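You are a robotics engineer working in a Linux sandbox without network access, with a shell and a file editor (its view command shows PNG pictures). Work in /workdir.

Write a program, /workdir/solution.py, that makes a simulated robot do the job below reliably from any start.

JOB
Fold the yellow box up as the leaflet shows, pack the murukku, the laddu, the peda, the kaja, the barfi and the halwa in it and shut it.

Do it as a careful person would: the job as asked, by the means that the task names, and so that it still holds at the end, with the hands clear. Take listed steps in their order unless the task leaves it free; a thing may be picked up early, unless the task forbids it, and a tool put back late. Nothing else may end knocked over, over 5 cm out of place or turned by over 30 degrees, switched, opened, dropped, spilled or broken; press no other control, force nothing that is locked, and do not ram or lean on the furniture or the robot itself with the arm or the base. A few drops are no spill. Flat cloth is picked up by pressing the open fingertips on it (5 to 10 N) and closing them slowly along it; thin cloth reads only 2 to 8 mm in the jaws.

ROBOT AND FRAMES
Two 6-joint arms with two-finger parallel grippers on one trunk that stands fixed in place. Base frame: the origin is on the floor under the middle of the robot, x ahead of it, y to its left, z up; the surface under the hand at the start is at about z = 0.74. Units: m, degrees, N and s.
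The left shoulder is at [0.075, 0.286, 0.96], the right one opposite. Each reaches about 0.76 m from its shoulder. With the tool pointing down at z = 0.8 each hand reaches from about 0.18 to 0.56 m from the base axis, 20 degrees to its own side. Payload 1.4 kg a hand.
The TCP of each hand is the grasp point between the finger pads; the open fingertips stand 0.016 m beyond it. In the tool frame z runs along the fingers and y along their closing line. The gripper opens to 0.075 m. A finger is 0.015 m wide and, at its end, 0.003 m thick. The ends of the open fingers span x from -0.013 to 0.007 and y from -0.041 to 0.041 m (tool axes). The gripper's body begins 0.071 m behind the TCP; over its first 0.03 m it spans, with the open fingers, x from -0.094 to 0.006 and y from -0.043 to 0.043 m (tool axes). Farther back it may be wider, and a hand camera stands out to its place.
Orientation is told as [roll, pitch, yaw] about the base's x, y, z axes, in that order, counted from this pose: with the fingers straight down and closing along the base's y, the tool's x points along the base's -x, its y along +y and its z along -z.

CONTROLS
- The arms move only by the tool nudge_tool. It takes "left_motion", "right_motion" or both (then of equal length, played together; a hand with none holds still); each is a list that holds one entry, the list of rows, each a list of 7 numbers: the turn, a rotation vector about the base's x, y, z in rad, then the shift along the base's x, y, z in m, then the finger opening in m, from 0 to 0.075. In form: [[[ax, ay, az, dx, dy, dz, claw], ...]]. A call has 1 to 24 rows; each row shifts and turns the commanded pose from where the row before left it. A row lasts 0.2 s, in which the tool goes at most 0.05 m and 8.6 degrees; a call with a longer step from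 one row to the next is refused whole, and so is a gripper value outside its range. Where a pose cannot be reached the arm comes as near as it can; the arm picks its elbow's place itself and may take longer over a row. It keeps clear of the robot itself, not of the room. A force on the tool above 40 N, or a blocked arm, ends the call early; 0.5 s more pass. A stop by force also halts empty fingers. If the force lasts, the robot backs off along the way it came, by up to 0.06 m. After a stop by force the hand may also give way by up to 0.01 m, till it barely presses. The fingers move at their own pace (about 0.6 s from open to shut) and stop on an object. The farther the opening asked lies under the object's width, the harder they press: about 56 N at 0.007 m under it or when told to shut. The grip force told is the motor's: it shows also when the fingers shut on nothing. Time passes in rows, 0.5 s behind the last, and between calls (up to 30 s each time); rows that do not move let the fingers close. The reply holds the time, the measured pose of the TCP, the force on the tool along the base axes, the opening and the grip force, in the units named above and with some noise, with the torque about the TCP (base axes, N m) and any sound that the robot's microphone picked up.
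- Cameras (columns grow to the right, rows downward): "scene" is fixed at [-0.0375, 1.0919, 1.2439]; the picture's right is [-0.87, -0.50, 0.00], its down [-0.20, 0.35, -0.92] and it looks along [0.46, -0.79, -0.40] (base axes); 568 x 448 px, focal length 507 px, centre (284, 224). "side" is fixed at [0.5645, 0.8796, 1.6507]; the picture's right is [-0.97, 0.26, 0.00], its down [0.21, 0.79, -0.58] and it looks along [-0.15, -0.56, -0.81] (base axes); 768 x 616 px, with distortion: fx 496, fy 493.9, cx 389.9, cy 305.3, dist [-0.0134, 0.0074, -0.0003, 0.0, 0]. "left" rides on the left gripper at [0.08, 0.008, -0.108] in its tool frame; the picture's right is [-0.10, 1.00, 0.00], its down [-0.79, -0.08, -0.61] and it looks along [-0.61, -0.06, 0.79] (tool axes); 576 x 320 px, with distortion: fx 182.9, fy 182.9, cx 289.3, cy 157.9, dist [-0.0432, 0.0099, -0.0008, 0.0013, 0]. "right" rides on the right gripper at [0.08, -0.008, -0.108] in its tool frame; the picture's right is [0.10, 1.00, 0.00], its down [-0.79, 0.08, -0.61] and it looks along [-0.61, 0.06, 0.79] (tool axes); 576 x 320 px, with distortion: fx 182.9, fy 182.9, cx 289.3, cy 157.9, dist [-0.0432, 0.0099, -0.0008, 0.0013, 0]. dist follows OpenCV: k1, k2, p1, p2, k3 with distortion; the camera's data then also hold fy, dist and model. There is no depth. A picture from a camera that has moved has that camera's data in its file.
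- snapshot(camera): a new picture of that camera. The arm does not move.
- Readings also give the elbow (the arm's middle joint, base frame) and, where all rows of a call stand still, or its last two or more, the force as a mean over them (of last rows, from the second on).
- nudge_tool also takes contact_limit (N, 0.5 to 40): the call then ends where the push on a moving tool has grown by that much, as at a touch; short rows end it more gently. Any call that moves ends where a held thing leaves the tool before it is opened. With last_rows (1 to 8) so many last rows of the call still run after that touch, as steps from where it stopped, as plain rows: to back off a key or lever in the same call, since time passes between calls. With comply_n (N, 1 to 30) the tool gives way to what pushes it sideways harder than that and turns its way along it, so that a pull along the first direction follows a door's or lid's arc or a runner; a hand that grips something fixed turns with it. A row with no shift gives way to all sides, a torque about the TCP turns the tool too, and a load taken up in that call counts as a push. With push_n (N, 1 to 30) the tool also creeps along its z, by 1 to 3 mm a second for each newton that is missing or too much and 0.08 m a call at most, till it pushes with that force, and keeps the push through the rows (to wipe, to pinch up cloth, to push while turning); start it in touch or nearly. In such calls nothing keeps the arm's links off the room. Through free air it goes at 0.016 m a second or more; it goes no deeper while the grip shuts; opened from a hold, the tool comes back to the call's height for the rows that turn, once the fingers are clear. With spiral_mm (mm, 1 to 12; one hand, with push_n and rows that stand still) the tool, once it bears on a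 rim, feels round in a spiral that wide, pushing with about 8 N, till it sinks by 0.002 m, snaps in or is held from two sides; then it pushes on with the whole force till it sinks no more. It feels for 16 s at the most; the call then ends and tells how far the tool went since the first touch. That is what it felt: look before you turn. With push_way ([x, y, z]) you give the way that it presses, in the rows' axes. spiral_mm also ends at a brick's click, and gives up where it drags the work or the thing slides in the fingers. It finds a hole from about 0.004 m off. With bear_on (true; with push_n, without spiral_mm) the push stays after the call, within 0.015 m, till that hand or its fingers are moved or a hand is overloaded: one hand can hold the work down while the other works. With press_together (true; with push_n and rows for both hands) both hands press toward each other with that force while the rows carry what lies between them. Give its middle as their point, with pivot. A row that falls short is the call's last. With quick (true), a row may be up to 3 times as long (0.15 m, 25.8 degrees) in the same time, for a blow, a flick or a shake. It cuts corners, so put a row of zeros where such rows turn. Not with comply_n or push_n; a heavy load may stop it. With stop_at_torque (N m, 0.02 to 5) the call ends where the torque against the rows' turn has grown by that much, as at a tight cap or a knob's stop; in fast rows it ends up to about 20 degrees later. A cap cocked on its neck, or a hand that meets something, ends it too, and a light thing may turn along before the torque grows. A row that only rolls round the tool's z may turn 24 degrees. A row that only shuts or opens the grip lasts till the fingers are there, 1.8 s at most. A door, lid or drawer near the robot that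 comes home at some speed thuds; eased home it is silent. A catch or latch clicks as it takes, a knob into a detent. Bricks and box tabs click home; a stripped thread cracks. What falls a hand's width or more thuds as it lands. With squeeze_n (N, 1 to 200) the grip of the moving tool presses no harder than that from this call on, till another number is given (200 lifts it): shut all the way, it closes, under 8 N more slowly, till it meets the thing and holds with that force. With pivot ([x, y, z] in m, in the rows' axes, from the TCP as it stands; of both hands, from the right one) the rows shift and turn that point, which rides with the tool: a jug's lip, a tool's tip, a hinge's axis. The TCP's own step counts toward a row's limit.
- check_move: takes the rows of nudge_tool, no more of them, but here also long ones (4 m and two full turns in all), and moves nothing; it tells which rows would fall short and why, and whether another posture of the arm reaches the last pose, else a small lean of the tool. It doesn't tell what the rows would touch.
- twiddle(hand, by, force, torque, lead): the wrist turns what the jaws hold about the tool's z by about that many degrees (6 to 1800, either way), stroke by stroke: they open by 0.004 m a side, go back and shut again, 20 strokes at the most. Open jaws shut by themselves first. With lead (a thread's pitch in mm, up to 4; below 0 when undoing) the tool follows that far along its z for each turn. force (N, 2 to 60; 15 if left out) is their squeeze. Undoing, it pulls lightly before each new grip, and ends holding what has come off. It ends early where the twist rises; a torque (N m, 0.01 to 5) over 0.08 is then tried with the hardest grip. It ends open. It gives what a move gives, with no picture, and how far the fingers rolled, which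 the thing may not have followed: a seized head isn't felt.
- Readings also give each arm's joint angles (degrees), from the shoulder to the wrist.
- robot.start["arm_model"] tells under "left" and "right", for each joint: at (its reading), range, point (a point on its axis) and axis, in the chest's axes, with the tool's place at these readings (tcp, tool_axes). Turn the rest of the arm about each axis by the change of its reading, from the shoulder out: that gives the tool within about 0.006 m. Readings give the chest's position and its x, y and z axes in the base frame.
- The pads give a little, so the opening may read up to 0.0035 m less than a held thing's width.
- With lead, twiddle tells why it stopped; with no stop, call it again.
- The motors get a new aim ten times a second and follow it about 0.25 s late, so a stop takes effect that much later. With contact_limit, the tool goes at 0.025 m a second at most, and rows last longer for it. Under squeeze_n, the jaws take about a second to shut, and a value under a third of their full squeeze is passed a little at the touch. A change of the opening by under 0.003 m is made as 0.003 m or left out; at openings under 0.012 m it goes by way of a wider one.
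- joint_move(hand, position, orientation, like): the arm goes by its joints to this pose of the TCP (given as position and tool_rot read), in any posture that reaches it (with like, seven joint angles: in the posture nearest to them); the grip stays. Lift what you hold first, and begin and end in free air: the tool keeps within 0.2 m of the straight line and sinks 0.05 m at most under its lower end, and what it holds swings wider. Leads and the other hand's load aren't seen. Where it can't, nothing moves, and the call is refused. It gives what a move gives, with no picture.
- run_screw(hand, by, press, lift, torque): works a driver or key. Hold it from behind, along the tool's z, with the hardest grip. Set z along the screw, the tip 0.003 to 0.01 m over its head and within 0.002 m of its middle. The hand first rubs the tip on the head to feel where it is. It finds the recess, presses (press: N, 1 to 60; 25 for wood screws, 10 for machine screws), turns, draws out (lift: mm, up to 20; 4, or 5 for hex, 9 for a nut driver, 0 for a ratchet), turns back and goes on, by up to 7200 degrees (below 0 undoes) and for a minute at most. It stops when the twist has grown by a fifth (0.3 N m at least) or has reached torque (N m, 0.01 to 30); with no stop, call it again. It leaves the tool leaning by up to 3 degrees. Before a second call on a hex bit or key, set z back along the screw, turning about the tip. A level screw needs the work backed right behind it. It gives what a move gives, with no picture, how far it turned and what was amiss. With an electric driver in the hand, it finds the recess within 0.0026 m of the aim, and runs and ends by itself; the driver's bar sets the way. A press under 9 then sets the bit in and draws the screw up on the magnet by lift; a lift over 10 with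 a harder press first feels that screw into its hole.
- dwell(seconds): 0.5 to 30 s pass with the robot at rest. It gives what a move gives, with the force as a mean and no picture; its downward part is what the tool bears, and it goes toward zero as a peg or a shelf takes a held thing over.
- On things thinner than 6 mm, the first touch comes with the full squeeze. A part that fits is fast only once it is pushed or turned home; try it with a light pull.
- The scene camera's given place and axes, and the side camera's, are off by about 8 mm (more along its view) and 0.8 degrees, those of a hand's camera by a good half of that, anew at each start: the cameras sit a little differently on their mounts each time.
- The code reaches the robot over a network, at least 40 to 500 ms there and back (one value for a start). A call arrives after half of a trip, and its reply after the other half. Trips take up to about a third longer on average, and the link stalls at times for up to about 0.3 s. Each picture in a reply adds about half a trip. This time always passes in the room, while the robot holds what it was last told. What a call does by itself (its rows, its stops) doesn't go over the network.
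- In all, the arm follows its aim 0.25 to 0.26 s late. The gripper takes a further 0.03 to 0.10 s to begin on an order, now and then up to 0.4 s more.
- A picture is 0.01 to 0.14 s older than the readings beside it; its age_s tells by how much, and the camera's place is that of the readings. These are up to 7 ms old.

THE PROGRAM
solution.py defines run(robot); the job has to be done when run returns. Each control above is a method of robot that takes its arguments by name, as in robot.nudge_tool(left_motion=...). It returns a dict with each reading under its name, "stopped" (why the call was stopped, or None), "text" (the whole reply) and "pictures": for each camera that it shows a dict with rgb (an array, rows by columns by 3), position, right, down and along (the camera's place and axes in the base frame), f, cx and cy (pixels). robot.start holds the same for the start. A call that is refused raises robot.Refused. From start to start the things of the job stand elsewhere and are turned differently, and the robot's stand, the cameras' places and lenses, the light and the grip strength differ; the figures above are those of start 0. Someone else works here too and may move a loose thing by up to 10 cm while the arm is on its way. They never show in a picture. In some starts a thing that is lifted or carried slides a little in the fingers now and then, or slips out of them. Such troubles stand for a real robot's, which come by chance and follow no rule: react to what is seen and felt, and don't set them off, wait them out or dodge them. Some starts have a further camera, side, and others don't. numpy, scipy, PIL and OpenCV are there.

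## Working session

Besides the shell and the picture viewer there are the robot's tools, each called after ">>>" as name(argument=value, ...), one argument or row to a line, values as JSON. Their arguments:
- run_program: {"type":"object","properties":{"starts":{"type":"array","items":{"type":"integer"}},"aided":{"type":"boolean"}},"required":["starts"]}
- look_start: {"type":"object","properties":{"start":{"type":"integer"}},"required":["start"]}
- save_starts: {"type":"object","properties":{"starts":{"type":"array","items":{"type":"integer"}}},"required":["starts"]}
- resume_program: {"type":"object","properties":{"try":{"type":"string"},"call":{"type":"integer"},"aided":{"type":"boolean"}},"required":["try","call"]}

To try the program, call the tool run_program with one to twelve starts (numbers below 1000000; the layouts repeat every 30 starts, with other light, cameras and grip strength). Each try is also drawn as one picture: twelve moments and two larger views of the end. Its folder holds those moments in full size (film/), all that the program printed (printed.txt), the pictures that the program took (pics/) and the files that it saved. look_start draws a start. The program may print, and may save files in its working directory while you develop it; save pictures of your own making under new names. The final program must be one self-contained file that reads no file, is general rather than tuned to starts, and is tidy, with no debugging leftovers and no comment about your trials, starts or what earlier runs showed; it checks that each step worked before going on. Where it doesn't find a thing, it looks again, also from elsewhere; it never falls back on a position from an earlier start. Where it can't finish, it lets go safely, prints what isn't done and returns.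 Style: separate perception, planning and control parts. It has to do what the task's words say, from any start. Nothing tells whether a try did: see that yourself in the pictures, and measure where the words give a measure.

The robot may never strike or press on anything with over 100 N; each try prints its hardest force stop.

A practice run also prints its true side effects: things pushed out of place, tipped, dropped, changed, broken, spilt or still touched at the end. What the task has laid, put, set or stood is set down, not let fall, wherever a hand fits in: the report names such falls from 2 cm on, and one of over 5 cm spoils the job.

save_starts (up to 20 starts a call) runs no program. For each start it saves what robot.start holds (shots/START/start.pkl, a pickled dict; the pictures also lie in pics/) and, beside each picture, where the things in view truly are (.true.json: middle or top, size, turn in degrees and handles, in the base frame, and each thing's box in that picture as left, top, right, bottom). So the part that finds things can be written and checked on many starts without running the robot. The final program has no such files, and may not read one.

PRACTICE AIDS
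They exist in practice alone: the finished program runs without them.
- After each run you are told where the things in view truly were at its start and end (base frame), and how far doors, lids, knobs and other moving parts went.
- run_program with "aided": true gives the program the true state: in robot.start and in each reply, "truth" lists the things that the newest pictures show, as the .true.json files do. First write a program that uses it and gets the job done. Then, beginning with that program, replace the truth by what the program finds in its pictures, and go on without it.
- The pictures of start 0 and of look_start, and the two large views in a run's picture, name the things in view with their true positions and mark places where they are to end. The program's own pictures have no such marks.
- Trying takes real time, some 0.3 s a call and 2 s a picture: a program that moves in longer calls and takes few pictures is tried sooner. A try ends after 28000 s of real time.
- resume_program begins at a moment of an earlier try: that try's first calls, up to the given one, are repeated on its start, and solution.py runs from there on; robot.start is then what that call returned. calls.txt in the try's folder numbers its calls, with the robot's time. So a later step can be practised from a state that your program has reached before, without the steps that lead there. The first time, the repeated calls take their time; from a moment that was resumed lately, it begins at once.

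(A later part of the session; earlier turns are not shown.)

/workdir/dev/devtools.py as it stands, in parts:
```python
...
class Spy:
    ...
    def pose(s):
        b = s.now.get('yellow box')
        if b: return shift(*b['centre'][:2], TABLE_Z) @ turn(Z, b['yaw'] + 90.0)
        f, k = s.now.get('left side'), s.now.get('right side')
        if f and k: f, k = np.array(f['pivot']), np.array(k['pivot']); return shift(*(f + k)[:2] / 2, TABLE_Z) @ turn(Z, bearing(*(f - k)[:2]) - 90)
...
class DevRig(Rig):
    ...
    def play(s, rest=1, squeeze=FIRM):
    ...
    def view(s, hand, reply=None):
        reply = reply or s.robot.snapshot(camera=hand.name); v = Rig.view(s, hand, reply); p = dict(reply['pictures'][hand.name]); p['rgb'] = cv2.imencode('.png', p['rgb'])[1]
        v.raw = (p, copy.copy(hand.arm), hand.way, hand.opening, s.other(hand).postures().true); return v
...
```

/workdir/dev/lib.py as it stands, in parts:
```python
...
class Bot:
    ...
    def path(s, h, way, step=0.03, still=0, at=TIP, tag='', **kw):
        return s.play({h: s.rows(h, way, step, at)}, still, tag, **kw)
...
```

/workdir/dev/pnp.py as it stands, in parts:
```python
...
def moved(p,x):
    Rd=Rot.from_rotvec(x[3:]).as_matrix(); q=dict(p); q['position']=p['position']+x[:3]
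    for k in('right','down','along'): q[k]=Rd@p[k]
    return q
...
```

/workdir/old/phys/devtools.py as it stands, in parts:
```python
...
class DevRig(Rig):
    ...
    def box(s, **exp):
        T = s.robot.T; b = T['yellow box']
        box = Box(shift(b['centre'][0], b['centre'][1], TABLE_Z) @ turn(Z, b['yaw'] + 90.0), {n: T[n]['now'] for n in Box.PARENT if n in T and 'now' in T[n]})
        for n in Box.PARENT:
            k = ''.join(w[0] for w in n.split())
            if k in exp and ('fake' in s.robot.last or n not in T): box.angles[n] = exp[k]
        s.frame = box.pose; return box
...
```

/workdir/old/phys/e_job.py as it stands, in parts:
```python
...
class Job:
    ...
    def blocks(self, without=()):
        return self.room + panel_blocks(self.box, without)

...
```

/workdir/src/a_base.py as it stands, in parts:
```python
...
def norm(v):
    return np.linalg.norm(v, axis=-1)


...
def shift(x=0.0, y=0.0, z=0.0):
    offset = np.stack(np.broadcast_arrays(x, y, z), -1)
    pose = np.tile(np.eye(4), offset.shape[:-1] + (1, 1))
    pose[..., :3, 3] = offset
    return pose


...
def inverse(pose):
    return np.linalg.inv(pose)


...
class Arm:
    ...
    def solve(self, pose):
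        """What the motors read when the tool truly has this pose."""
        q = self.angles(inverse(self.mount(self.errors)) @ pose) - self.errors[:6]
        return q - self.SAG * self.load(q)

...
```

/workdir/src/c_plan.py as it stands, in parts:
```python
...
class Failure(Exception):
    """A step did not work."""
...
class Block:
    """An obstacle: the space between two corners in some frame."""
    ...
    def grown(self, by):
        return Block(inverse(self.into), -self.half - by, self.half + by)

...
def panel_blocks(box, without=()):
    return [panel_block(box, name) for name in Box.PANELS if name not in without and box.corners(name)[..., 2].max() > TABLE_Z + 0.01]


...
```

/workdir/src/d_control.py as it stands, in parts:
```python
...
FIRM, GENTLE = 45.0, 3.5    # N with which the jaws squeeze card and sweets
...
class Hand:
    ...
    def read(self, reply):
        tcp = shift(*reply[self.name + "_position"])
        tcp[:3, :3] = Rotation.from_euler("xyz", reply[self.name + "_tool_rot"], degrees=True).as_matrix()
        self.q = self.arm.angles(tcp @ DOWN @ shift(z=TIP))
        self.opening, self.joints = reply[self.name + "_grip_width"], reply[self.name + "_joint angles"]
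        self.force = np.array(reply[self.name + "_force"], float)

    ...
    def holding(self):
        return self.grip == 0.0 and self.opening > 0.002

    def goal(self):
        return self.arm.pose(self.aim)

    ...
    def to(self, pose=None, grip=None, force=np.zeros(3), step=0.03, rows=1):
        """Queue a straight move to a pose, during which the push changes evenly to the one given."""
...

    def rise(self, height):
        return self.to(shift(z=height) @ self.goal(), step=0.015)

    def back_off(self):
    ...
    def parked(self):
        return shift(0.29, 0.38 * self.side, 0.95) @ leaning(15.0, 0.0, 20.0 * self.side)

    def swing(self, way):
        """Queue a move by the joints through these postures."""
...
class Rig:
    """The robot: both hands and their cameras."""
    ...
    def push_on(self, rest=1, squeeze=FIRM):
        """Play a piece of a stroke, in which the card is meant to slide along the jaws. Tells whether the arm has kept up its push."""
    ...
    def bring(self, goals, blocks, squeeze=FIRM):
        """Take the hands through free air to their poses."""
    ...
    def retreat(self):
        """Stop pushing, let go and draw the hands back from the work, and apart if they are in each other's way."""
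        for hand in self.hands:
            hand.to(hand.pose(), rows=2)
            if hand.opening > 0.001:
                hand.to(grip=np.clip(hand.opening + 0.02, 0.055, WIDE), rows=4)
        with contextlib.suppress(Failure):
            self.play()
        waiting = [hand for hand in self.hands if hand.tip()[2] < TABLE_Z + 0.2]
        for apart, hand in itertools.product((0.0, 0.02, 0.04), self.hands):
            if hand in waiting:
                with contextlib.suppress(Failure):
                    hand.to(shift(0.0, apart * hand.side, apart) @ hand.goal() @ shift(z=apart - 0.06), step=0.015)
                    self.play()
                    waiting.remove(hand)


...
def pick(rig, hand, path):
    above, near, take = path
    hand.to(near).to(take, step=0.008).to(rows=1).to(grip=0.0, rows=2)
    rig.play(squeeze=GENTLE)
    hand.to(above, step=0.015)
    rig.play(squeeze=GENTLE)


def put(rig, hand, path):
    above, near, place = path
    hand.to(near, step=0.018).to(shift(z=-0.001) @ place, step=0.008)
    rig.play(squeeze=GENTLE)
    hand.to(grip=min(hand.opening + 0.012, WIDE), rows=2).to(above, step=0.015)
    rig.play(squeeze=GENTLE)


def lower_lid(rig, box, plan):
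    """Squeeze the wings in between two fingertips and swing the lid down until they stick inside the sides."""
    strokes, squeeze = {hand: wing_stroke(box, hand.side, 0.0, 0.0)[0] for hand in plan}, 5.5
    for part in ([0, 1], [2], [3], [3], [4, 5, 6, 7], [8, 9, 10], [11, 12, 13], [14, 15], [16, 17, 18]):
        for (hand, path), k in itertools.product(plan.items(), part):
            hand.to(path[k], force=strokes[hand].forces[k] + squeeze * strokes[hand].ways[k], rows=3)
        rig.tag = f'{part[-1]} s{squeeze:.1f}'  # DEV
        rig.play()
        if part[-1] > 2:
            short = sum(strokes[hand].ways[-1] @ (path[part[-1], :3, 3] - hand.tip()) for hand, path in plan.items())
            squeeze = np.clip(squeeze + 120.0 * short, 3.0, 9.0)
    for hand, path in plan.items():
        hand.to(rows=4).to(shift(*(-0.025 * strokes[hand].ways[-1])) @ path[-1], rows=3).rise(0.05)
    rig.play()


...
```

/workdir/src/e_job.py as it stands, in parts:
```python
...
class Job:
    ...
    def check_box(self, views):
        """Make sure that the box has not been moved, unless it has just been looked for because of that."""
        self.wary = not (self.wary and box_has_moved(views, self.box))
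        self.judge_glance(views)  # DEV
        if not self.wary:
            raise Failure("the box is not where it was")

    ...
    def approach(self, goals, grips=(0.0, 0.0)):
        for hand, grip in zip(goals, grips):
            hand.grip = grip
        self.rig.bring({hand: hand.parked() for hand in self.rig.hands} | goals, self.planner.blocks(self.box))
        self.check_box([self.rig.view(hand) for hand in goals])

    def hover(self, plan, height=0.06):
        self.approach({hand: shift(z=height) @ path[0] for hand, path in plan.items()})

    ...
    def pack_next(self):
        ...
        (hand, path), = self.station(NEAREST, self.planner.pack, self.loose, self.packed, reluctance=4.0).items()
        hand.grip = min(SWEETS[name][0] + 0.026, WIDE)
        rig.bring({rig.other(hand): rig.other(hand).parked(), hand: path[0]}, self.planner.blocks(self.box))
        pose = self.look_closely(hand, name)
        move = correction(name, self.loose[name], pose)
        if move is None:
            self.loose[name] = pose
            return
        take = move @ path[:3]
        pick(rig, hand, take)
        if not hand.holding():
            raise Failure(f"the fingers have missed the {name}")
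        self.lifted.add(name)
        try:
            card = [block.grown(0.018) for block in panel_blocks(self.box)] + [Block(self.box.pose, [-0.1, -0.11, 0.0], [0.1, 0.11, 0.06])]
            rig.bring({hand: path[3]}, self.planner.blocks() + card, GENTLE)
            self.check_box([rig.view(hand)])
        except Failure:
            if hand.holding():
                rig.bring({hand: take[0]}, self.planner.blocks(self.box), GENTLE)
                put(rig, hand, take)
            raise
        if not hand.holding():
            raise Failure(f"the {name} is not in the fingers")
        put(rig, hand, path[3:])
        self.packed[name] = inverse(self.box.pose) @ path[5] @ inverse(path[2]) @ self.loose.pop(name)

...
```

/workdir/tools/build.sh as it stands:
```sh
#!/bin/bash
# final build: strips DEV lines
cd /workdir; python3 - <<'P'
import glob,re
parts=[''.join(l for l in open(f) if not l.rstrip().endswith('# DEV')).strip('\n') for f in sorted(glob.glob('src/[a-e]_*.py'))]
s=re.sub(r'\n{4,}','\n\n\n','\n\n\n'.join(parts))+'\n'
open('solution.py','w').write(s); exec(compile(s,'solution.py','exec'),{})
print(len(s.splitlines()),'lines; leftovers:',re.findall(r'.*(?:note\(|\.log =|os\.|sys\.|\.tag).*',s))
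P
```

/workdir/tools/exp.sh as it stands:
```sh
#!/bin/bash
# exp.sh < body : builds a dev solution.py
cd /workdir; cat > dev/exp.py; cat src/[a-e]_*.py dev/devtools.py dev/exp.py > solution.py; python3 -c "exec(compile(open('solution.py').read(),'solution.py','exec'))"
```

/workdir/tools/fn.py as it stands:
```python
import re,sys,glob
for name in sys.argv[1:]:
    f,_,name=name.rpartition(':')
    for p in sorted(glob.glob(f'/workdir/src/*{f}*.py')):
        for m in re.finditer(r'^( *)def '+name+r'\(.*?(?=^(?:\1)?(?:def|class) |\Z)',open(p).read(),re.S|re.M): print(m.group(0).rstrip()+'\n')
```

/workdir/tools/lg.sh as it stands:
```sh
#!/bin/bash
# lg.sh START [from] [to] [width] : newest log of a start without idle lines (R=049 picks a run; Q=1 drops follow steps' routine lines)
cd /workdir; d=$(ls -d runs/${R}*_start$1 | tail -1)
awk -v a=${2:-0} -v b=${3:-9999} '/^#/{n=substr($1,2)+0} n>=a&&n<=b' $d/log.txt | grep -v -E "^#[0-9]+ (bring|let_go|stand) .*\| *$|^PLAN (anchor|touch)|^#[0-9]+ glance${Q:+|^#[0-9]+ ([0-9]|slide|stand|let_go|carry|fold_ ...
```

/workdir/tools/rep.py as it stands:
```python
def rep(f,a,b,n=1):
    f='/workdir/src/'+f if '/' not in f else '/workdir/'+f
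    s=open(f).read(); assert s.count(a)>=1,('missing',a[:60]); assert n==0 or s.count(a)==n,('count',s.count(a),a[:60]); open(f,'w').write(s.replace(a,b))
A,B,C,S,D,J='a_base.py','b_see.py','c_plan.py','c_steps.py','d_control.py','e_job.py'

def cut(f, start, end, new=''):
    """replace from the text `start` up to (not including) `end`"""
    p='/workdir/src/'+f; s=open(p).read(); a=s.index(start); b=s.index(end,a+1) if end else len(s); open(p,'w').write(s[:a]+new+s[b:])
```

View /workdir/runs/099_start144/film.png

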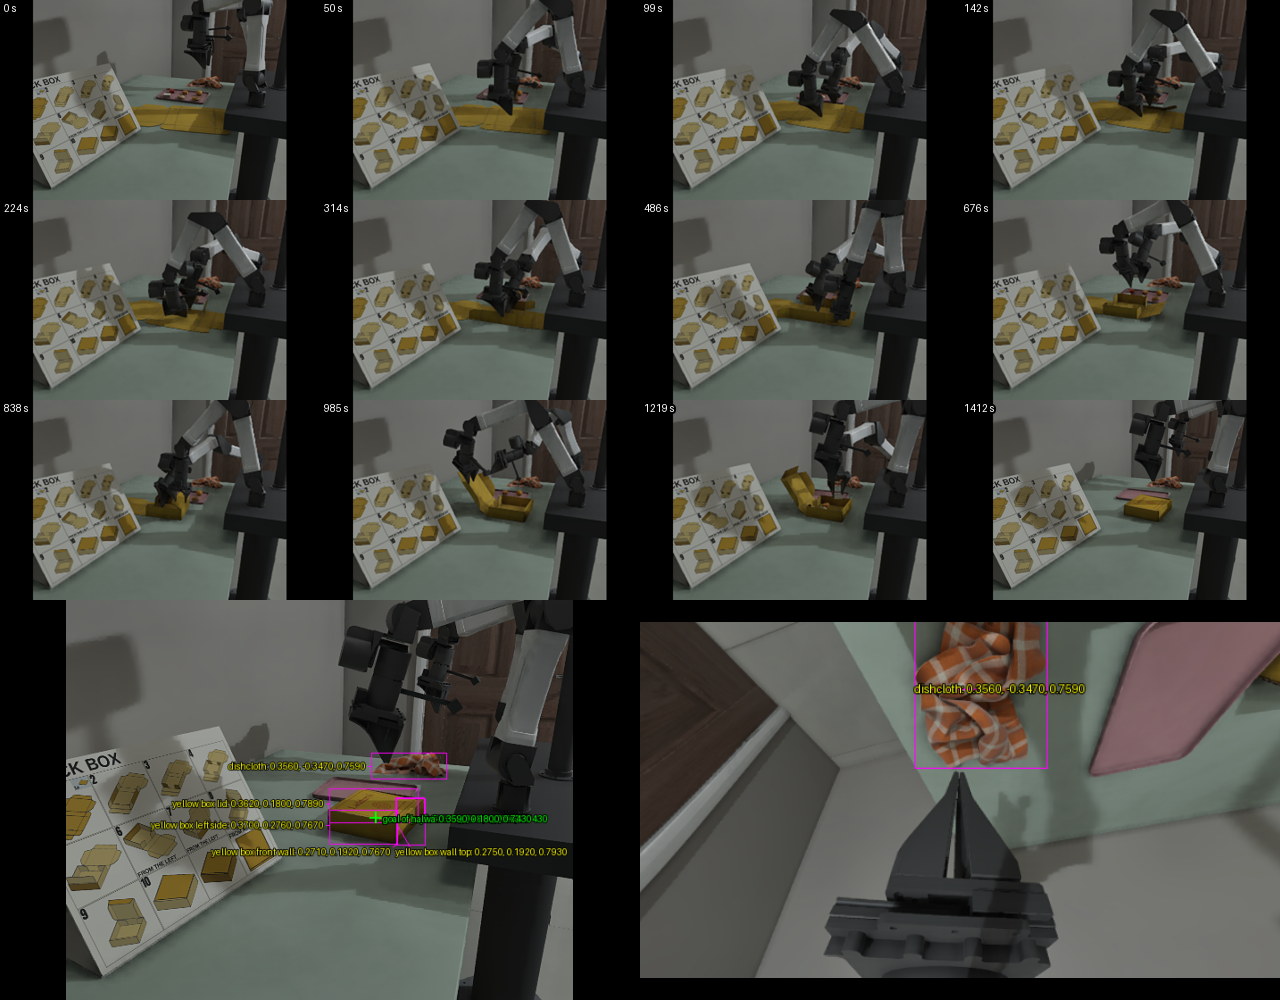

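```bash
cd /workdir; tools/exp.sh <<'E'
def run(robot):
    rig = Rig(robot); L, h = rig.hands; out = open('log.txt', 'w')
    rig.bring({L: L.parked(), h: h.arm.pose(np.array([27., 62., 55., 52., 53., -72.]))}, [])
    for lift, wrist in ((68., 60.), (60., 60.)):
        for e in (50, 44, 40, 37, 34, 31, 28, 25):
            h.swing([np.array([27., lift - max(0, e - 44), e, wrist, 53., -72.])])
            try: rig.play(2); msg = ''
            except Failure as f: msg = str(f)[:70]
            print(lift, e, 'q', h.q.round(1), 'lag', (h.command - h.q).round(1), 'F', h.force, msg, file=out, flush=True)
            if msg: break
        for c in robot.start['pictures']:
            if c in ('scene', 'side'): robot.snapshot(camera=c)
E
```

```text
(no output)
```

>>> run_program(
  starts=[144,130],
)

```text
start 144: the program ran to its end; ended at 33 s after 22 calls; force stops 0; side effects: none; picture: runs/100_start144/film.png
truly, at the start (base frame, m): yellow box middle [0.305, 0.247, 0.741], turned -80.0 degrees; murukku middle [0.362, 0.005, 0.753], turned -104.0 degrees; yellow box inside top [0.306, 0.248, 0.743], turned -80.0 degrees; laddu middle [0.363, -0.085, 0.761], turned -97.0 degrees; peda middle [0.448, 0.005, 0.753], turned -90.0 degrees; kaja middle [0.449, -0.085, 0.753], turned -83.0 degrees; barfi middle [0.534, 0.006, 0.753], turned -76.0 degrees; halwa middle [0.535, -0.084, 0.754], turned -69.0 degrees; yellow box right side middle [0.326, 0.127, 0.741], turned to 0.0 degrees (shut 90.0, open 0.0); yellow box right front ear middle [0.215, 0.108, 0.741], turned to -0.0 degrees (shut 90.0, open 0.0); yellow box front wall middle [0.194, 0.228, 0.741], turned to -0.0 degrees (shut 90.0, open 0.0); yellow box wall top middle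 [0.166, 0.223, 0.741], turned to -0.0 degrees (shut 90.0, open 0.0); yellow box right back ear middle [0.436, 0.146, 0.741], turned to 0.0 degrees (shut 90.0, open 0.0); yellow box inner wall middle [0.138, 0.218, 0.741], turned to -0.0 degrees (shut 90.0, open 0.0); yellow box back wall middle [0.415, 0.267, 0.741], turned to -0.0 degrees (shut 90.0, open 0.0); pink tray middle [0.449, -0.04, 0.747], turned -89.0 degrees
truly, at the end (base frame, m): yellow box middle [0.305, 0.247, 0.741], turned -80.0 degrees; murukku middle [0.362, 0.005, 0.753], turned -104.0 degrees; yellow box inside top [0.306, 0.248, 0.743], turned -80.0 degrees; laddu middle [0.363, -0.085, 0.761], turned -97.0 degrees; peda middle [0.448, 0.005, 0.753], turned -90.0 degrees; kaja middle [0.449, -0.085, 0.753], turned -83.0 degrees; barfi middle [0.534, 0.006, 0.753], turned -76.0 degrees; halwa middle [0.535, -0.084, 0.754], turned -69.0 degrees; pink tray middle [0.449, -0.04, 0.747], turned -89.0 degrees; yellow box right lid wing middle [0.543, 0.176, 0.741], turned to 0.0 degrees (shut 90.0, open 0.0); yellow box right back ear middle [0.436, 0.146, 0.741], turned to 0.0 degrees (shut 90.0, open 0.0); yellow box left side middle [0.284, 0.368, 0.741], turned to 0.0 degrees (shut 90.0, open 0.0); yellow box left back ear middle [0.394, 0.387, 0.741], turned to 0.0 degrees (shut 90.0, open 0.0); yellow box left front ear middle [0.173, 0.348, 0.741], turned to -0.0 degrees (shut 90.0, open 0.0); yellow box right side middle [0.326, 0.127, 0.741], turned to 0.0 degrees (shut 90.0, open 0.0); yellow box back wall middle [0.415, 0.267, 0.741], turned to -0.0 degrees (shut 90.0, open 0.0)
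truly, parts that move: yellow box right side turns from 90 (shut) to 0 (open) degrees: 0 at the start, 0 to 0 on the way, 0 at the end; yellow box right front ear turns from 90 (shut) to 0 (open) degrees: -0 at the start, -0 to -0 on the way, -0 at the end; yellow box front wall turns from 90 (shut) to 0 (open) degrees: -0 at the start, -0 to -0 on the way, -0 at the end; yellow box wall top turns from 90 (shut) to 0 (open) degrees: -0 at the start, -0 to -0 on the way, -0 at the end; yellow box right back ear turns from 90 (shut) to 0 (open) degrees: 0 at the start, 0 to 0 on the way, 0 at the end; yellow box inner wall turns from 90 (shut) to 0 (open) degrees: -0 at the start, -0 to -0 on the way, -0 at the end; yellow box back wall turns from 90 (shut) to 0 (open) degrees: -0 at the start, -0 to -0 on the way, -0 at the end; yellow box left side turns from 90 (shut) to 0 (open) degrees: 0 at the start, 0 to 0 on the way, 0 at the end

start 130: the program ran to its end; ended at 38 s after 23 calls; force stops 0; side effects: none; picture: runs/100_start130/film.png
truly, at the start (base frame, m): yellow box middle [0.34, 0.229, 0.741], turned -77.0 degrees; murukku middle [0.342, 0.001, 0.753], turned -99.0 degrees; yellow box inside top [0.341, 0.229, 0.743], turned -77.0 degrees; laddu middle [0.351, -0.089, 0.761], turned -92.0 degrees; peda middle [0.427, 0.009, 0.753], turned -85.0 degrees; kaja middle [0.436, -0.08, 0.753], turned -78.0 degrees; barfi middle [0.513, 0.018, 0.753], turned -71.0 degrees; halwa middle [0.522, -0.072, 0.754], turned -64.0 degrees; pink tray middle [0.432, -0.035, 0.747], turned -84.0 degrees; yellow box right side middle [0.366, 0.11, 0.741], turned to 0.0 degrees (shut 90.0, open 0.0); yellow box right front ear middle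 [0.256, 0.085, 0.741], turned to -0.0 degrees (shut 90.0, open 0.0); yellow box front wall middle [0.23, 0.204, 0.741], turned to -0.0 degrees (shut 90.0, open 0.0); yellow box wall top middle [0.202, 0.198, 0.741], turned to -0.0 degrees (shut 90.0, open 0.0); yellow box inner wall middle [0.174, 0.192, 0.741], turned to -0.0 degrees (shut 90.0, open 0.0); yellow box right back ear middle [0.475, 0.134, 0.741], turned to 0.0 degrees (shut 90.0, open 0.0); dishcloth middle [0.356, -0.347, 0.759], its own corners [[0.314, -0.324, 0.741], [0.311, -0.403, 0.747], [0.453, -0.394, 0.742], [0.5, -0.272, 0.741]], 27% lying open
truly, at the end (base frame, m): yellow box middle [0.34, 0.229, 0.741], turned -77.0 degrees; murukku middle [0.342, 0.001, 0.753], turned -99.0 degrees; yellow box inside top [0.341, 0.229, 0.743], turned -77.0 degrees; laddu middle [0.351, -0.089, 0.761], turned -92.0 degrees; peda middle [0.427, 0.009, 0.753], turned -85.0 degrees; kaja middle [0.436, -0.08, 0.753], turned -78.0 degrees; barfi middle [0.513, 0.018, 0.753], turned -71.0 degrees; halwa middle [0.522, -0.072, 0.754], turned -64.0 degrees; yellow box left side middle [0.313, 0.348, 0.741], turned to 0.0 degrees (shut 90.0, open 0.0); yellow box left front ear middle [0.203, 0.324, 0.741], turned to -0.0 degrees (shut 90.0, open 0.0); yellow box left back ear middle [0.422, 0.372, 0.741], turned to 0.0 degrees (shut 90.0, open 0.0); yellow box right lid wing middle [0.581, 0.168, 0.741], turned to 0.0 degrees (shut 90.0, open 0.0); yellow box right back ear middle [0.475, 0.134, 0.741], turned to 0.0 degrees (shut 90.0, open 0.0); pink tray middle [0.432, -0.035, 0.747], turned -84.0 degrees; yellow box front wall middle [0.23, 0.204, 0.741], turned to -0.0 degrees (shut 90.0, open 0.0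); yellow box wall top middle [0.202, 0.198, 0.741], turned to -0.0 degrees (shut 90.0, open 0.0)
truly, parts that move: yellow box right side turns from 90 (shut) to 0 (open) degrees: 0 at the start, 0 to 0 on the way, 0 at the end; yellow box right front ear turns from 90 (shut) to 0 (open) degrees: -0 at the start, -0 to -0 on the way, -0 at the end; yellow box front wall turns from 90 (shut) to 0 (open) degrees: -0 at the start, -0 to -0 on the way, -0 at the end; yellow box wall top turns from 90 (shut) to 0 (open) degrees: -0 at the start, -0 to -0 on the way, -0 at the end; yellow box inner wall turns from 90 (shut) to 0 (open) degrees: -0 at the start, -0 to -0 on the way, -0 at the end; yellow box right back ear turns from 90 (shut) to 0 (open) degrees: 0 at the start, 0 to 0 on the way, 0 at the end; yellow box right lid wing turns from 90 (shut) to 0 (open) degrees: 0 at the start, 0 to 0 on the way, 0 at the end; yellow box left side turns from 90 (shut) to 0 (open) degrees: 0 at the start, 0 to 0 on the way, 0 at the end
```

```bash
cd /workdir; for s in 144 130; do cat runs/100_start$s/log.txt; ls runs/100_start$s/pics | tr '\n' ' '; echo; done
```

```text
68.0 50 q [ 26.9  61.9  47.8  60.1  53.1 -71.7] lag [0.4 0.7 0.2 0.4 0.9 0.6] F [-3.  -2.3 -0.1] 
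68.0 44 q [ 26.9  68.4  41.2  60.6  53.2 -71.8] lag [ 0.4  0.2  0.8 -0.2  0.8  0.7] F [-2.8 -2.1  0. ] 
68.0 40 q [ 27.   67.4  39.1  59.9  53.3 -71.7] lag [ 0.3  1.2 -1.2  0.6  0.7  0.6] F [-3.7 -1.4  0. ] 
68.0 37 q [ 27.   66.6  36.7  59.7  53.4 -71.6] lag [ 0.3  2.  -1.7  0.8  0.6  0.5] F [-5.  -1.4  0.8] 
68.0 34 q [ 27.   67.3  34.3  60.1  53.5 -71.7] lag [ 0.3  1.4 -2.4  0.4  0.5  0.5] F [-5.5 -3.2 -1.2] 
68.0 31 q [ 26.9  70.3  37.1  62.   53.3 -71.6] lag [0. 0. 0. 0. 0. 0.] F [ 4.9  2.3 -0.4] stopped in row 4 (right hand): the arm was blocked; the commanded pose
60.0 50 q [ 27.2  52.5  50.8  59.7  53.2 -72. ] lag [ 0.1 -0.1  0.8 -0.6 -1.4 -0.9] F [ 4.8  2.3 -1. ] 
60.0 44 q [ 27.1  58.2  43.   58.2  53.3 -72.2] lag [ 0.2  2.4 -1.1  0.9 -1.5 -0.7] F [-3.5 -1.3 -0.1] 
60.0 40 q [ 27.1  58.7  37.2  59.   53.3 -72.5] lag [ 0.2  1.9  0.8  0.1 -1.4 -0.4] F [-3.6 -1.7 -1.2] 
60.0 37 q [ 27.1  58.7  35.2  59.1  53.3 -72.5] lag [ 0.2  1.9 -0.2 -0.  -1.5 -0.4] F [-3.9 -1.8 -1.5] 
60.0 34 q [ 27.2  58.   32.4  57.7  53.4 -72.5] lag [ 0.1  2.6 -0.5  1.3 -1.6 -0.4] F [-3.3 -1.7 -1.4] 
60.0 31 q [ 27.1  61.3  35.8  59.5  53.1 -72.4] lag [0. 0. 0. 0. 0. 0.] F [2.9 1.9 0.5] stopped in row 4 (right hand): the arm was blocked; the commanded pose
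000_left.json 000_left.png 000_right.json 000_right.png 000_scene.json 000_scene.png 000_side.json 000_side.png 015_scene.json 015_scene.png 016_side.json 016_side.png 026_scene.json 026_scene.png 027_side.json 027_side.png 
68.0 50 q [ 27.   62.1  50.1  59.8  52.8 -72.7] lag [-0.3  1.4 -1.3  0.8 -1.  -0.3] F [-4.1 -1.2  0. ] 
68.0 44 q [ 27.   67.7  44.   59.7  52.7 -72.6] lag [-0.3  1.8 -1.2  0.8 -0.9 -0.4] F [-4.1 -1.6  0.3] 
68.0 40 q [ 27.   68.3  38.8  60.3  52.8 -72.5] lag [-0.3  1.2  0.   0.3 -1.  -0.5] F [-5.1 -1.3  0.8] 
68.0 37 q [ 26.9  68.2  35.9  60.4  52.8 -72.7] lag [-0.2  1.3 -0.1  0.2 -0.9 -0.3] F [-3.7 -2.   0.1] 
68.0 34 q [ 26.9  68.8  31.7  61.4  52.8 -72.7] lag [-0.2  0.7  1.1 -0.7 -0.9 -0.2] F [-4.8 -1.9  0.4] 
68.0 31 q [ 26.9  68.9  28.8  61.2  52.6 -72.7] lag [-0.1  0.6  0.9 -0.5 -0.7 -0.3] F [1.1 1.7 1.1] 
68.0 28 q [ 26.8  68.6  29.6  60.7  52.6 -72.7] lag [-0.1  1.  -2.8  0.1 -0.7 -0.3] F [-3.7 -1.3 -1.4] 
68.0 25 q [ 26.8  69.1  25.3  60.6  52.7 -72.6] lag [-0.1  0.5 -1.6  0.2 -0.8 -0.4] F [ 0.4 -0.2 -0.2] 
60.0 50 q [ 26.9  53.8  50.6  61.2  52.6 -72.6] lag [-0.2 -1.9  0.4 -0.5 -0.7 -0.3] F [ 4.2  2.2 -0.2] 
60.0 44 q [ 26.8  59.5  44.6  59.5  52.5 -72.7] lag [-0.1  2.  -1.8  1.2 -0.6 -0.2] F [-4.5 -1.7  0.2] 
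60.0 40 q [ 26.8  59.8  40.   59.9  52.5 -72.8] lag [-0.1  1.7 -1.2  0.8 -0.6 -0.2] F [-3.5 -1.   0.6] 
60.0 37 q [ 26.8  60.5  35.5  60.9  52.5 -72.7] lag [-0.1  1.1  0.3 -0.1 -0.7 -0.2] F [-4.7 -0.8 -1.1] 
60.0 34 q [ 26.9  60.2  34.2  60.6  52.5 -72.7] lag [-0.1  1.3 -1.4  0.2 -0.7 -0.2] F [-4.5 -2.2  0. ] 
60.0 31 q [ 26.8  59.9  32.8  60.2  52.6 -72.7] lag [-0.1  1.6 -3.   0.6 -0.7 -0.3] F [-1.2 -1.5 -0.5] 
60.0 28 q [ 26.8  59.6  30.4  59.8  52.5 -72.7] lag [-0.1  1.9 -3.7  1.  -0.6 -0.3] F [-2.1 -0.9 -0.5] 
60.0 25 q [ 26.9  58.6  27.3  58.5  52.6 -72.6] lag [-0.1  2.9 -3.6  2.3 -0.7 -0.4] F [-3.8 -2.2 -1.5] 
000_left.json 000_left.png 000_right.json 000_right.png 000_scene.json 000_scene.png 000_side.json 000_side.png 015_scene.json 015_scene.png 016_side.json 016_side.png 027_scene.json 027_scene.png 028_side.json 028_side.png 
```

```bash
cd /workdir; python3 - <<'E'
exec(open('/workdir/tools/rep.py').read())
rep(D,'''    def rise(self, height):
        return self.to(shift(z=height) @ self.goal(), step=0.015)
''','''    def moved(self, pose, offset):
        """A pose shifted through free air, and drawn in toward the shoulder where that would straighten the arm too far."""
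        before, after = self.arm.solve(np.array([pose, shift(*offset) @ pose]))
        bend = max(min(before[2], self.arm.stretch + 14.0) - after[2], 0.0)
        return self.arm.pose(after + bend * np.array([0.0, -0.5, 1.0, -0.5, 0.0, 0.0])) if bend else shift(*offset) @ pose

    def rise(self, height):
        return self.to(self.moved(self.goal(), height * Z), step=0.015)
''')
rep(D,'''                    hand.to(shift(0.0, apart * hand.side, apart) @ hand.goal() @ shift(z=apart - 0.06), step=0.015)
''','''                    offset = apart * (hand.side * Y + Z) + (apart - 0.06) * hand.goal()[:3, 2]
                    hand.to(hand.moved(hand.goal(), offset), step=0.015)
''')
rep(D,'''def lower_lid(rig, box, plan):''','''def put_back(rig, hand, path, blocks):
    """Set a held sweet down where it was taken."""
    away = (path[0] - hand.goal())[:3, 3]
    if norm(away[:2]) > 0.05:
        hand.rise(max(away[2], 0.0))
        rig.push_on(squeeze=GENTLE)
        rig.bring({hand: path[0]}, blocks, GENTLE)
    put(rig, hand, path)


def lower_lid(rig, box, plan):''')
rep(J,'''        self.approach({hand: shift(z=height) @ path[0] for hand, path in plan.items()})''','''        self.approach({hand: hand.moved(path[0], height * Z) for hand, path in plan.items()})''')
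cut(J,'''        take = move @ path[:3]
''','''        self.packed[name] = inverse(self.box.pose) @ path[5]''','''        take = [path[0], *(move @ path[1:3])]
        card = [block.grown(0.018) for block in panel_blocks(self.box)] + [Block(self.box.pose, [-0.1, -0.11, 0.0], [0.1, 0.11, 0.06])]
        try:
            pick(rig, hand, take)
            if not hand.holding():
                raise Failure(f"the fingers have missed the {name}")
            self.lifted.add(name)
            rig.bring({hand: path[3]}, self.planner.blocks() + card, GENTLE)
            self.check_box([rig.view(hand)])
            if not hand.holding():
                raise Failure(f"the {name} is not in the fingers")
            put(rig, hand, path[3:])
        except Failure:
            if hand.holding():
                put_back(rig, hand, take, self.planner.blocks(self.box))
            raise
''')
E
python3 tools/fn.py e_job.py:pack_next; sed -n '/def solve/,/^$/p;/def pose/,/^$/p' src/a_base.py
```

```text
    def pose(self, q, way=0.0, errors=None):
        """The true pose when the motors read q, having last turned that way."""
        errors = self.errors if errors is None else errors
        return self.mount(errors) @ self.chain(q + errors[:6] + self.SAG * self.load(q) - self.PLAY * way)[0]

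    def solve(self, pose):
        """What the motors read when the tool truly has this pose."""
        q = self.angles(inverse(self.mount(self.errors)) @ pose) - self.errors[:6]
        return q - self.SAG * self.load(q)
```

```bash
cd /workdir; python3 - <<'E'
exec(open('/workdir/tools/rep.py').read())
rep(J,'''        card = [block.grown(0.018) for block in panel_blocks(self.box)] + [Block(self.box.pose, [-0.1, -0.11, 0.0], [0.1, 0.11, 0.06])]
''','''        blocks = [*self.planner.blocks(), Block(self.box.pose, [-0.1, -0.11, 0.0], [0.1, 0.11, 0.06]),
                  *(block.grown(0.018) for block in panel_blocks(self.box))]
''')
rep(J,'rig.bring({hand: path[3]}, self.planner.blocks() + card, GENTLE)','rig.bring({hand: path[3]}, blocks, GENTLE)')
rep(J,'put_back(rig, hand, take, self.planner.blocks(self.box))','put_back(rig, hand, take, blocks)')
E
sed -n '/def pack_next/,/^$/p' src/e_job.py; (timeout 560 python3 tools/dry.py 24 2>&1 | tail -5 | cut -c1-170) & (timeout 560 python3 tools/dry.py 18 2>&1 | tail -5 | cut -c1-170) & wait; grep -c "FAIL\|CRASH\|GAVE" /tmp/dry/24/log.txt /tmp/dry/18/log.txt; tail -1 /tmp/dry/24/log.txt; R=099 tools/lg.sh 114 | grep -B4 -A12 "halwa is not" | cut -c1-150 | grep -v "retreat"
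```

```text
    def pack_next(self):
        rig, name = self.rig, next(name for name in SWEETS if name not in self.packed)
        if name not in self.loose:
            raise Failure(f"the {name} was not found")
        (hand, path), = self.station(NEAREST, self.planner.pack, self.loose, self.packed, reluctance=4.0).items()
        hand.grip = min(SWEETS[name][0] + 0.026, WIDE)
        rig.bring({rig.other(hand): rig.other(hand).parked(), hand: path[0]}, self.planner.blocks(self.box))
        pose = self.look_closely(hand, name)
        move = correction(name, self.loose[name], pose)
        if move is None:
            self.loose[name] = pose
            return
        take = [path[0], *(move @ path[1:3])]
        blocks = [*self.planner.blocks(), Block(self.box.pose, [-0.1, -0.11, 0.0], [0.1, 0.11, 0.06]),
                  *(block.grown(0.018) for block in panel_blocks(self.box))]
        try:
            pick(rig, hand, take)
            if not hand.holding():
                raise Failure(f"the fingers have missed the {name}")
            self.lifted.add(name)
            rig.bring({hand: path[3]}, blocks, GENTLE)
            self.check_box([rig.view(hand)])
            if not hand.holding():
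                raise Failure(f"the {name} is not in the fingers")
            put(rig, hand, path[3:])
        except Failure:
            if hand.holding():
                put_back(rig, hand, take, blocks)
            raise
        self.packed[name] = inverse(self.box.pose) @ path[5] @ inverse(path[2]) @ self.loose.pop(name)

24 calls 384 t 839 cpu 66 347,236,0 365,236,0 420,208,5 365,208,5 468,208,5 365,224,0 340,184,0
18 calls 375 t 837 cpu 66 347,236,0 365,236,0 420,216,0 365,216,0 468,216,0 340,184,0
/tmp/dry/24/log.txt:0
/tmp/dry/18/log.txt:0
#384 bring r -50,-564,210 e 0,0,0 F -0,0,0 | 
#477 put l 43,55,8 e -2,1,0 F 0,0,1 g39
#478 put l 43,55,89 e 1,0,0 F 0,0,-1 g51
PLAN pack halwa 0 [1.6]
#480 SWEETS hal 2.6 e 6,-3,0
#480 FAIL the halwa is not where it was
#486 LOOK 292/312 336,188,0 e -1,-1,0 lbe=81(-6)
#491 SWEETS hal -0.1 e 7,-4,0 bar 1.8 e 4,0,0 kaj 2.7 e 0,1,57 mur 3.1 e -4,-4 lad 3.1 e 3,-6 ped 3.3 e -13,-118
#494 SWEETS hal -0.1 e 7,-4,0 bar 1.8 e 4,0,0 mur 2.2 e -1,0 ped 2.4 e 2,0 kaj 2.7 e 0,1,57 lad 2.7 e 0,-2
PLAN pack halwa 0 [1.6]
#496 SWEETS hal 1.2 e 4,-1,0
#497 pick r 151,-228,8 e -1,-3,-2 F -2,-3,2 g43
#498 pick r 151,-228,88 e 2,-1,-3 F 0,-1,-2 g43
#502 put r -28,-53,6 e -3,0,-1 F 1,1,0 g43
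#503 put r -28,-53,87 e -1,2,2 F -1,0,-1 g55 | 346,187,0
#507 LOOK 271/295 334,188,-1 e -1,-1,0 rbe=82(-6)
```

```bash
cd /workdir; tools/build.sh; wc -l solution.py; python3 -c "import ast;ast.parse(open('solution.py').read())"; grep -n "DEV\|note(\|os\.\|sys\.\|open(\|pickle\|truth" solution.py; awk 'length>160' solution.py | wc -l; python3 -m pyflakes solution.py 2>&1 | head; cp solution.py old/solution_101.py; mkdir -p old/ctx20b; cp src/* old/ctx20b; sed -n 1,30p solution.py
```

```text
2353 lines; leftovers: []
2353 solution.py
0
python3.13: No module named pyflakes
"""Fold the yellow snack box, pack the six sweets into it and shut it."""
import collections
import contextlib
import copy
import functools
import itertools
import re

import cv2
import numpy as np
from scipy.ndimage import map_coordinates, maximum_filter
from scipy.optimize import linear_sum_assignment
from scipy.spatial.distance import cdist
from scipy.spatial.transform import Rotation

# ======================================================================== geometry and models
# Poses are 4 x 4 matrices, lengths are in m and angles in degrees. Leading axes hold batches.

X, Y, Z = np.eye(3)
HANDS = ("left", "right")
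TABLE_Z = 0.74
WIDE = 0.075        # largest finger opening
TIP = 0.016         # from the TCP to the fingertips


def norm(v):
    return np.linalg.norm(v, axis=-1)


def unit(v):
```

>>> run_program(
  starts=[204,198,190,200,181,195,199,202,203,186],
)

```text
start 204: the program ran to its end; ended at 1180 s after 601 calls; force stops 0; side effects: none; picture: runs/101_start204/film.png
truly, at the start (base frame, m): yellow box middle [0.305, 0.247, 0.741], turned -80.0 degrees; murukku middle [0.362, 0.005, 0.753], turned -104.0 degrees; yellow box inside top [0.306, 0.248, 0.743], turned -80.0 degrees; laddu middle [0.363, -0.085, 0.761], turned -97.0 degrees; peda middle [0.448, 0.005, 0.753], turned -90.0 degrees; kaja middle [0.449, -0.085, 0.753], turned -83.0 degrees; barfi middle [0.534, 0.006, 0.753], turned -76.0 degrees; halwa middle [0.535, -0.084, 0.754], turned -69.0 degrees; yellow box right side middle [0.326, 0.127, 0.741], turned to 0.0 degrees (shut 90.0, open 0.0); yellow box right front ear middle [0.215, 0.108, 0.741], turned to -0.0 degrees (shut 90.0, open 0.0); dishcloth middle [0.356, -0.347, 0.759], its own corners [[0.314, -0.324, 0.741], [0.311, -0.403, 0.747], [0.453, -0.394, 0.742], [0.5, -0.272, 0.741]], 27% lying open; yellow box right back ear middle [0.436, 0.146, 0.741], turned to 0.0 degrees (shut 90.0, open 0.0); yellow box front wall middle [0.194, 0.228, 0.741], turned to -0.0 degrees (shut 90.0, open 0.0); yellow box wall top middle [0.166, 0.223, 0.741], turned to -0.0 degrees (shut 90.0, open 0.0); yellow box back wall middle [0.415, 0.267, 0.741], turned to -0.0 degrees (shut 90.0, open 0.0); yellow box inner wall middle [0.138, 0.218, 0.741], turned to -0.0 degrees (shut 90.0, open 0.0)
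truly, at the end (base frame, m): yellow box middle [0.351, 0.176, 0.741], turned -93.0 degrees; murukku middle [0.319, 0.179, 0.752], turned -96.0 degrees; yellow box inside top [0.353, 0.176, 0.743], turned -93.0 degrees; laddu middle [0.322, 0.235, 0.76], turned -69.0 degrees; peda middle [0.39, 0.174, 0.752], turned -78.0 degrees; kaja middle [0.385, 0.123, 0.752], turned -58.0 degrees; barfi middle [0.391, 0.225, 0.752], turned -49.0 degrees; halwa middle [0.315, 0.122, 0.753], turned -28.0 degrees; dishcloth middle [0.356, -0.347, 0.759], its own corners [[0.314, -0.324, 0.741], [0.311, -0.403, 0.747], [0.453, -0.394, 0.742], [0.5, -0.272, 0.741]], 27% lying open; yellow box left side middle [0.357, 0.273, 0.767], turned to 90.0 degrees (shut 90.0, open 0.0); yellow box left lid wing middle [0.358, 0.269, 0.769], turned to 88.0 degrees (shut 90.0, open 0.0); yellow box left front ear middle [0.272, 0.248, 0.767], turned to 89.6 degrees (shut 90.0, open 0.0); yellow box wall top middle [0.268, 0.181, 0.793], turned to 79.9 degrees (shut 90.0, open 0.0); yellow box lid middle [0.356, 0.176, 0.789], turned to 91.9 degrees (shut 90.0, open 0.0); yellow box inner wall middle [0.271, 0.181, 0.769], turned to 99.1 degrees (shut 90.0, open 0.0); yellow box front wall middle [0.264, 0.182, 0.767], turned to 89.5 degrees (shut 90.0, open 0.0)
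truly, parts that move: yellow box right side turns from 90 (shut) to 0 (open) degrees: 0 at the start, 0 to 160.7 on the way, 90 at the end; yellow box right front ear turns from 90 (shut) to 0 (open) degrees: -0 at the start, -77.7 to 163.5 on the way, 89.6 at the end; yellow box right back ear turns from 90 (shut) to 0 (open) degrees: 0 at the start, -77.7 to 166.7 on the way, 90 at the end; yellow box front wall turns from 90 (shut) to 0 (open) degrees: -0 at the start, -0 to 90.6 on the way, 89.5 at the end; yellow box wall top turns from 90 (shut) to 0 (open) degrees: -0 at the start, -0 to 97.9 on the way, 79.9 at the end; yellow box back wall turns from 90 (shut) to 0 (open) degrees: -0 at the start, -0.1 to 90.5 on the way, 90.4 at the end; yellow box inner wall turns from 90 (shut) to 0 (open) degrees: -0 at the start, -0 to 110.1 on the way, 99.1 at the end; yellow box left side turns from 90 (shut) to 0 (open) degrees: 0 at the start, 0 to 156.6 on the way, 90 at the end
Trying again: row 7 (row 7: the arm would meet the other arm; short by 0.015 m and 6.0 degrees)
Trying again: stopped in row 4 (left hand): the held thing left the tool; the commanded pose is now the measured one
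Trying again: the box is not where it was
The box is folded, packed and shut.

start 198: the program ran to its end; ended at 1406 s after 664 calls; force stops 0; side effects: none; picture: runs/101_start198/film.png
truly, at the start (base frame, m): yellow box middle [0.414, 0.252, 0.741], turned -95.0 degrees; murukku middle [0.414, 0.005, 0.753], turned -107.0 degrees; yellow box inside top [0.416, 0.252, 0.743], turned -95.0 degrees; laddu middle [0.41, -0.085, 0.761], turned -100.0 degrees; peda middle [0.5, 0.001, 0.753], turned -93.0 degrees; kaja middle [0.496, -0.089, 0.753], turned -86.0 degrees; barfi middle [0.585, -0.002, 0.753], turned -79.0 degrees; halwa middle [0.582, -0.092, 0.754], turned -72.0 degrees; yellow box right side middle [0.403, 0.13, 0.741], turned to 0.0 degrees (shut 90.0, open 0.0); yellow box right front ear middle [0.291, 0.141, 0.741], turned to -0.0 degrees (shut 90.0, open 0.0); yellow box front wall middle [0.302, 0.262, 0.741], turned to -0.0 degrees (shut 90.0, open 0.0); yellow box wall top middle [0.273, 0.265, 0.741], turned to -0.0 degrees (shut 90.0, open 0.0); yellow box inner wall middle [0.245, 0.268, 0.741], turned to -0.0 degrees (shut 90.0, open 0.0); dishcloth middle [0.406, -0.346, 0.759], its own corners [[0.365, -0.324, 0.741], [0.361, -0.403, 0.747], [0.503, -0.394, 0.742], [0.55, -0.271, 0.741]], 27% lying open; yellow box right back ear middle [0.514, 0.12, 0.741], turned to 0.0 degrees (shut 90.0, open 0.0); yellow box back wall middle [0.526, 0.241, 0.741], turned to -0.0 degrees (shut 90.0, open 0.0)
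truly, at the end (base frame, m): yellow box middle [0.351, 0.176, 0.741], turned -94.0 degrees; murukku middle [0.322, 0.229, 0.752], turned -59.0 degrees; yellow box inside top [0.352, 0.176, 0.743], turned -94.0 degrees; laddu middle [0.392, 0.224, 0.76], turned -59.0 degrees; peda middle [0.317, 0.182, 0.752], turned -63.0 degrees; kaja middle [0.313, 0.13, 0.752], turned -96.0 degrees; barfi middle [0.382, 0.119, 0.752], turned -99.0 degrees; halwa middle [0.392, 0.18, 0.753], turned -34.0 degrees; yellow box left side middle [0.357, 0.272, 0.767], turned to 90.0 degrees (shut 90.0, open 0.0); yellow box left front ear middle [0.272, 0.248, 0.767], turned to 89.6 degrees (shut 90.0, open 0.0); yellow box left lid wing middle [0.361, 0.268, 0.769], turned to 88.0 degrees (shut 90.0, open 0.0); dishcloth middle [0.406, -0.346, 0.759], its own corners [[0.365, -0.324, 0.741], [0.361, -0.403, 0.747], [0.503, -0.394, 0.742], [0.55, -0.271, 0.741]], 27% lying open; yellow box wall top middle [0.267, 0.181, 0.793], turned to 81.3 degrees (shut 90.0, open 0.0); yellow box lid middle [0.357, 0.175, 0.789], turned to 94.5 degrees (shut 90.0, open 0.0); yellow box inner wall middle [0.271, 0.181, 0.768], turned to 97.8 degrees (shut 90.0, open 0.0); yellow box front wall middle [0.264, 0.181, 0.767], turned to 89.5 degrees (shut 90.0, open 0.0)
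truly, parts that move: yellow box right side turns from 90 (shut) to 0 (open) degrees: 0 at the start, 0 to 159.7 on the way, 89.6 at the end; yellow box right front ear turns from 90 (shut) to 0 (open) degrees: -0 at the start, -73.7 to 172 on the way, 89.6 at the end; yellow box front wall turns from 90 (shut) to 0 (open) degrees: -0 at the start, -0 to 90.6 on the way, 89.5 at the end; yellow box wall top turns from 90 (shut) to 0 (open) degrees: -0 at the start, -0.2 to 98.2 on the way, 81.3 at the end; yellow box inner wall turns from 90 (shut) to 0 (open) degrees: -0 at the start, -0.2 to 108.7 on the way, 97.8 at the end; yellow box right back ear turns from 90 (shut) to 0 (open) degrees: 0 at the start, -73.7 to 172 on the way, 89.5 at the end; yellow box back wall turns from 90 (shut) to 0 (open) degrees: -0 at the start, -0 to 87.8 on the way, 87.8 at the end; yellow box left front ear turns from 90 (shut) to 0 (open) degrees: -0 at the start, -66.6 to 158.8 on the way, 89.6 at the end
Trying again: the hands have no room, wherever the box lies
Trying again: the hands have no room, wherever the box lies
Trying again: row 15 (row 15: the arm would meet the other arm; short by 0.003 m and 0.0 degrees)
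Trying again: the box is not where it was
The box is folded, packed and shut.

start 190: the program ran to its end; ended at 1265 s after 565 calls; force stops 0; side effects: none; picture: runs/101_start190/film.png
truly, at the start (base frame, m): yellow box middle [0.339, 0.229, 0.741], turned -77.0 degrees; murukku middle [0.342, 0.001, 0.753], turned -99.0 degrees; yellow box inside top [0.341, 0.229, 0.743], turned -77.0 degrees; laddu middle [0.351, -0.088, 0.761], turned -92.0 degrees; peda middle [0.427, 0.01, 0.753], turned -85.0 degrees; kaja middle [0.436, -0.08, 0.753], turned -78.0 degrees; barfi middle [0.513, 0.018, 0.753], turned -71.0 degrees; halwa middle [0.522, -0.071, 0.754], turned -64.0 degrees; yellow box right side middle [0.366, 0.11, 0.741], turned to 0.0 degrees (shut 90.0, open 0.0); yellow box right front ear middle [0.256, 0.085, 0.741], turned to -0.0 degrees (shut 90.0, open 0.0); yellow box front wall middle [0.23, 0.205, 0.741], turned to -0.0 degrees (shut 90.0, open 0.0); yellow box wall top middle [0.202, 0.198, 0.741], turned to -0.0 degrees (shut 90.0, open 0.0); dishcloth middle [0.356, -0.347, 0.759], its own corners [[0.315, -0.324, 0.741], [0.311, -0.403, 0.747], [0.453, -0.394, 0.742], [0.5, -0.271, 0.741]], 27% lying open; yellow box inner wall middle [0.174, 0.192, 0.741], turned to -0.0 degrees (shut 90.0, open 0.0); yellow box right back ear middle [0.475, 0.134, 0.741], turned to 0.0 degrees (shut 90.0, open 0.0); yellow box back wall middle [0.449, 0.254, 0.741], turned to -0.0 degrees (shut 90.0, open 0.0)
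truly, at the end (base frame, m): yellow box middle [0.323, 0.193, 0.741], turned -86.0 degrees; murukku middle [0.291, 0.192, 0.752], turned -77.0 degrees; yellow box inside top [0.325, 0.193, 0.743], turned -86.0 degrees; laddu middle [0.295, 0.138, 0.76], turned -66.0 degrees; peda middle [0.29, 0.245, 0.752], turned -55.0 degrees; kaja middle [0.367, 0.143, 0.752], turned -57.0 degrees; barfi middle [0.358, 0.247, 0.752], turned -34.0 degrees; halwa middle [0.361, 0.2, 0.753], turned -31.0 degrees; yellow box left lid wing middle [0.32, 0.286, 0.769], turned to 88.0 degrees (shut 90.0, open 0.0); yellow box left side middle [0.317, 0.289, 0.767], turned to 90.4 degrees (shut 90.0, open 0.0); dishcloth middle [0.356, -0.347, 0.759], its own corners [[0.315, -0.324, 0.741], [0.311, -0.403, 0.747], [0.453, -0.394, 0.742], [0.5, -0.271, 0.741]], 27% lying open; yellow box left front ear middle [0.236, 0.255, 0.767], turned to 89.6 degrees (shut 90.0, open 0.0); yellow box left back ear middle [0.402, 0.266, 0.767], turned to 89.6 degrees (shut 90.0, open 0.0); yellow box lid middle [0.328, 0.193, 0.789], turned to 92.8 degrees (shut 90.0, open 0.0); yellow box wall top middle [0.24, 0.188, 0.793], turned to 81.4 degrees (shut 90.0, open 0.0); yellow box inner wall middle [0.243, 0.188, 0.768], turned to 97.7 degrees (shut 90.0, open 0.0)
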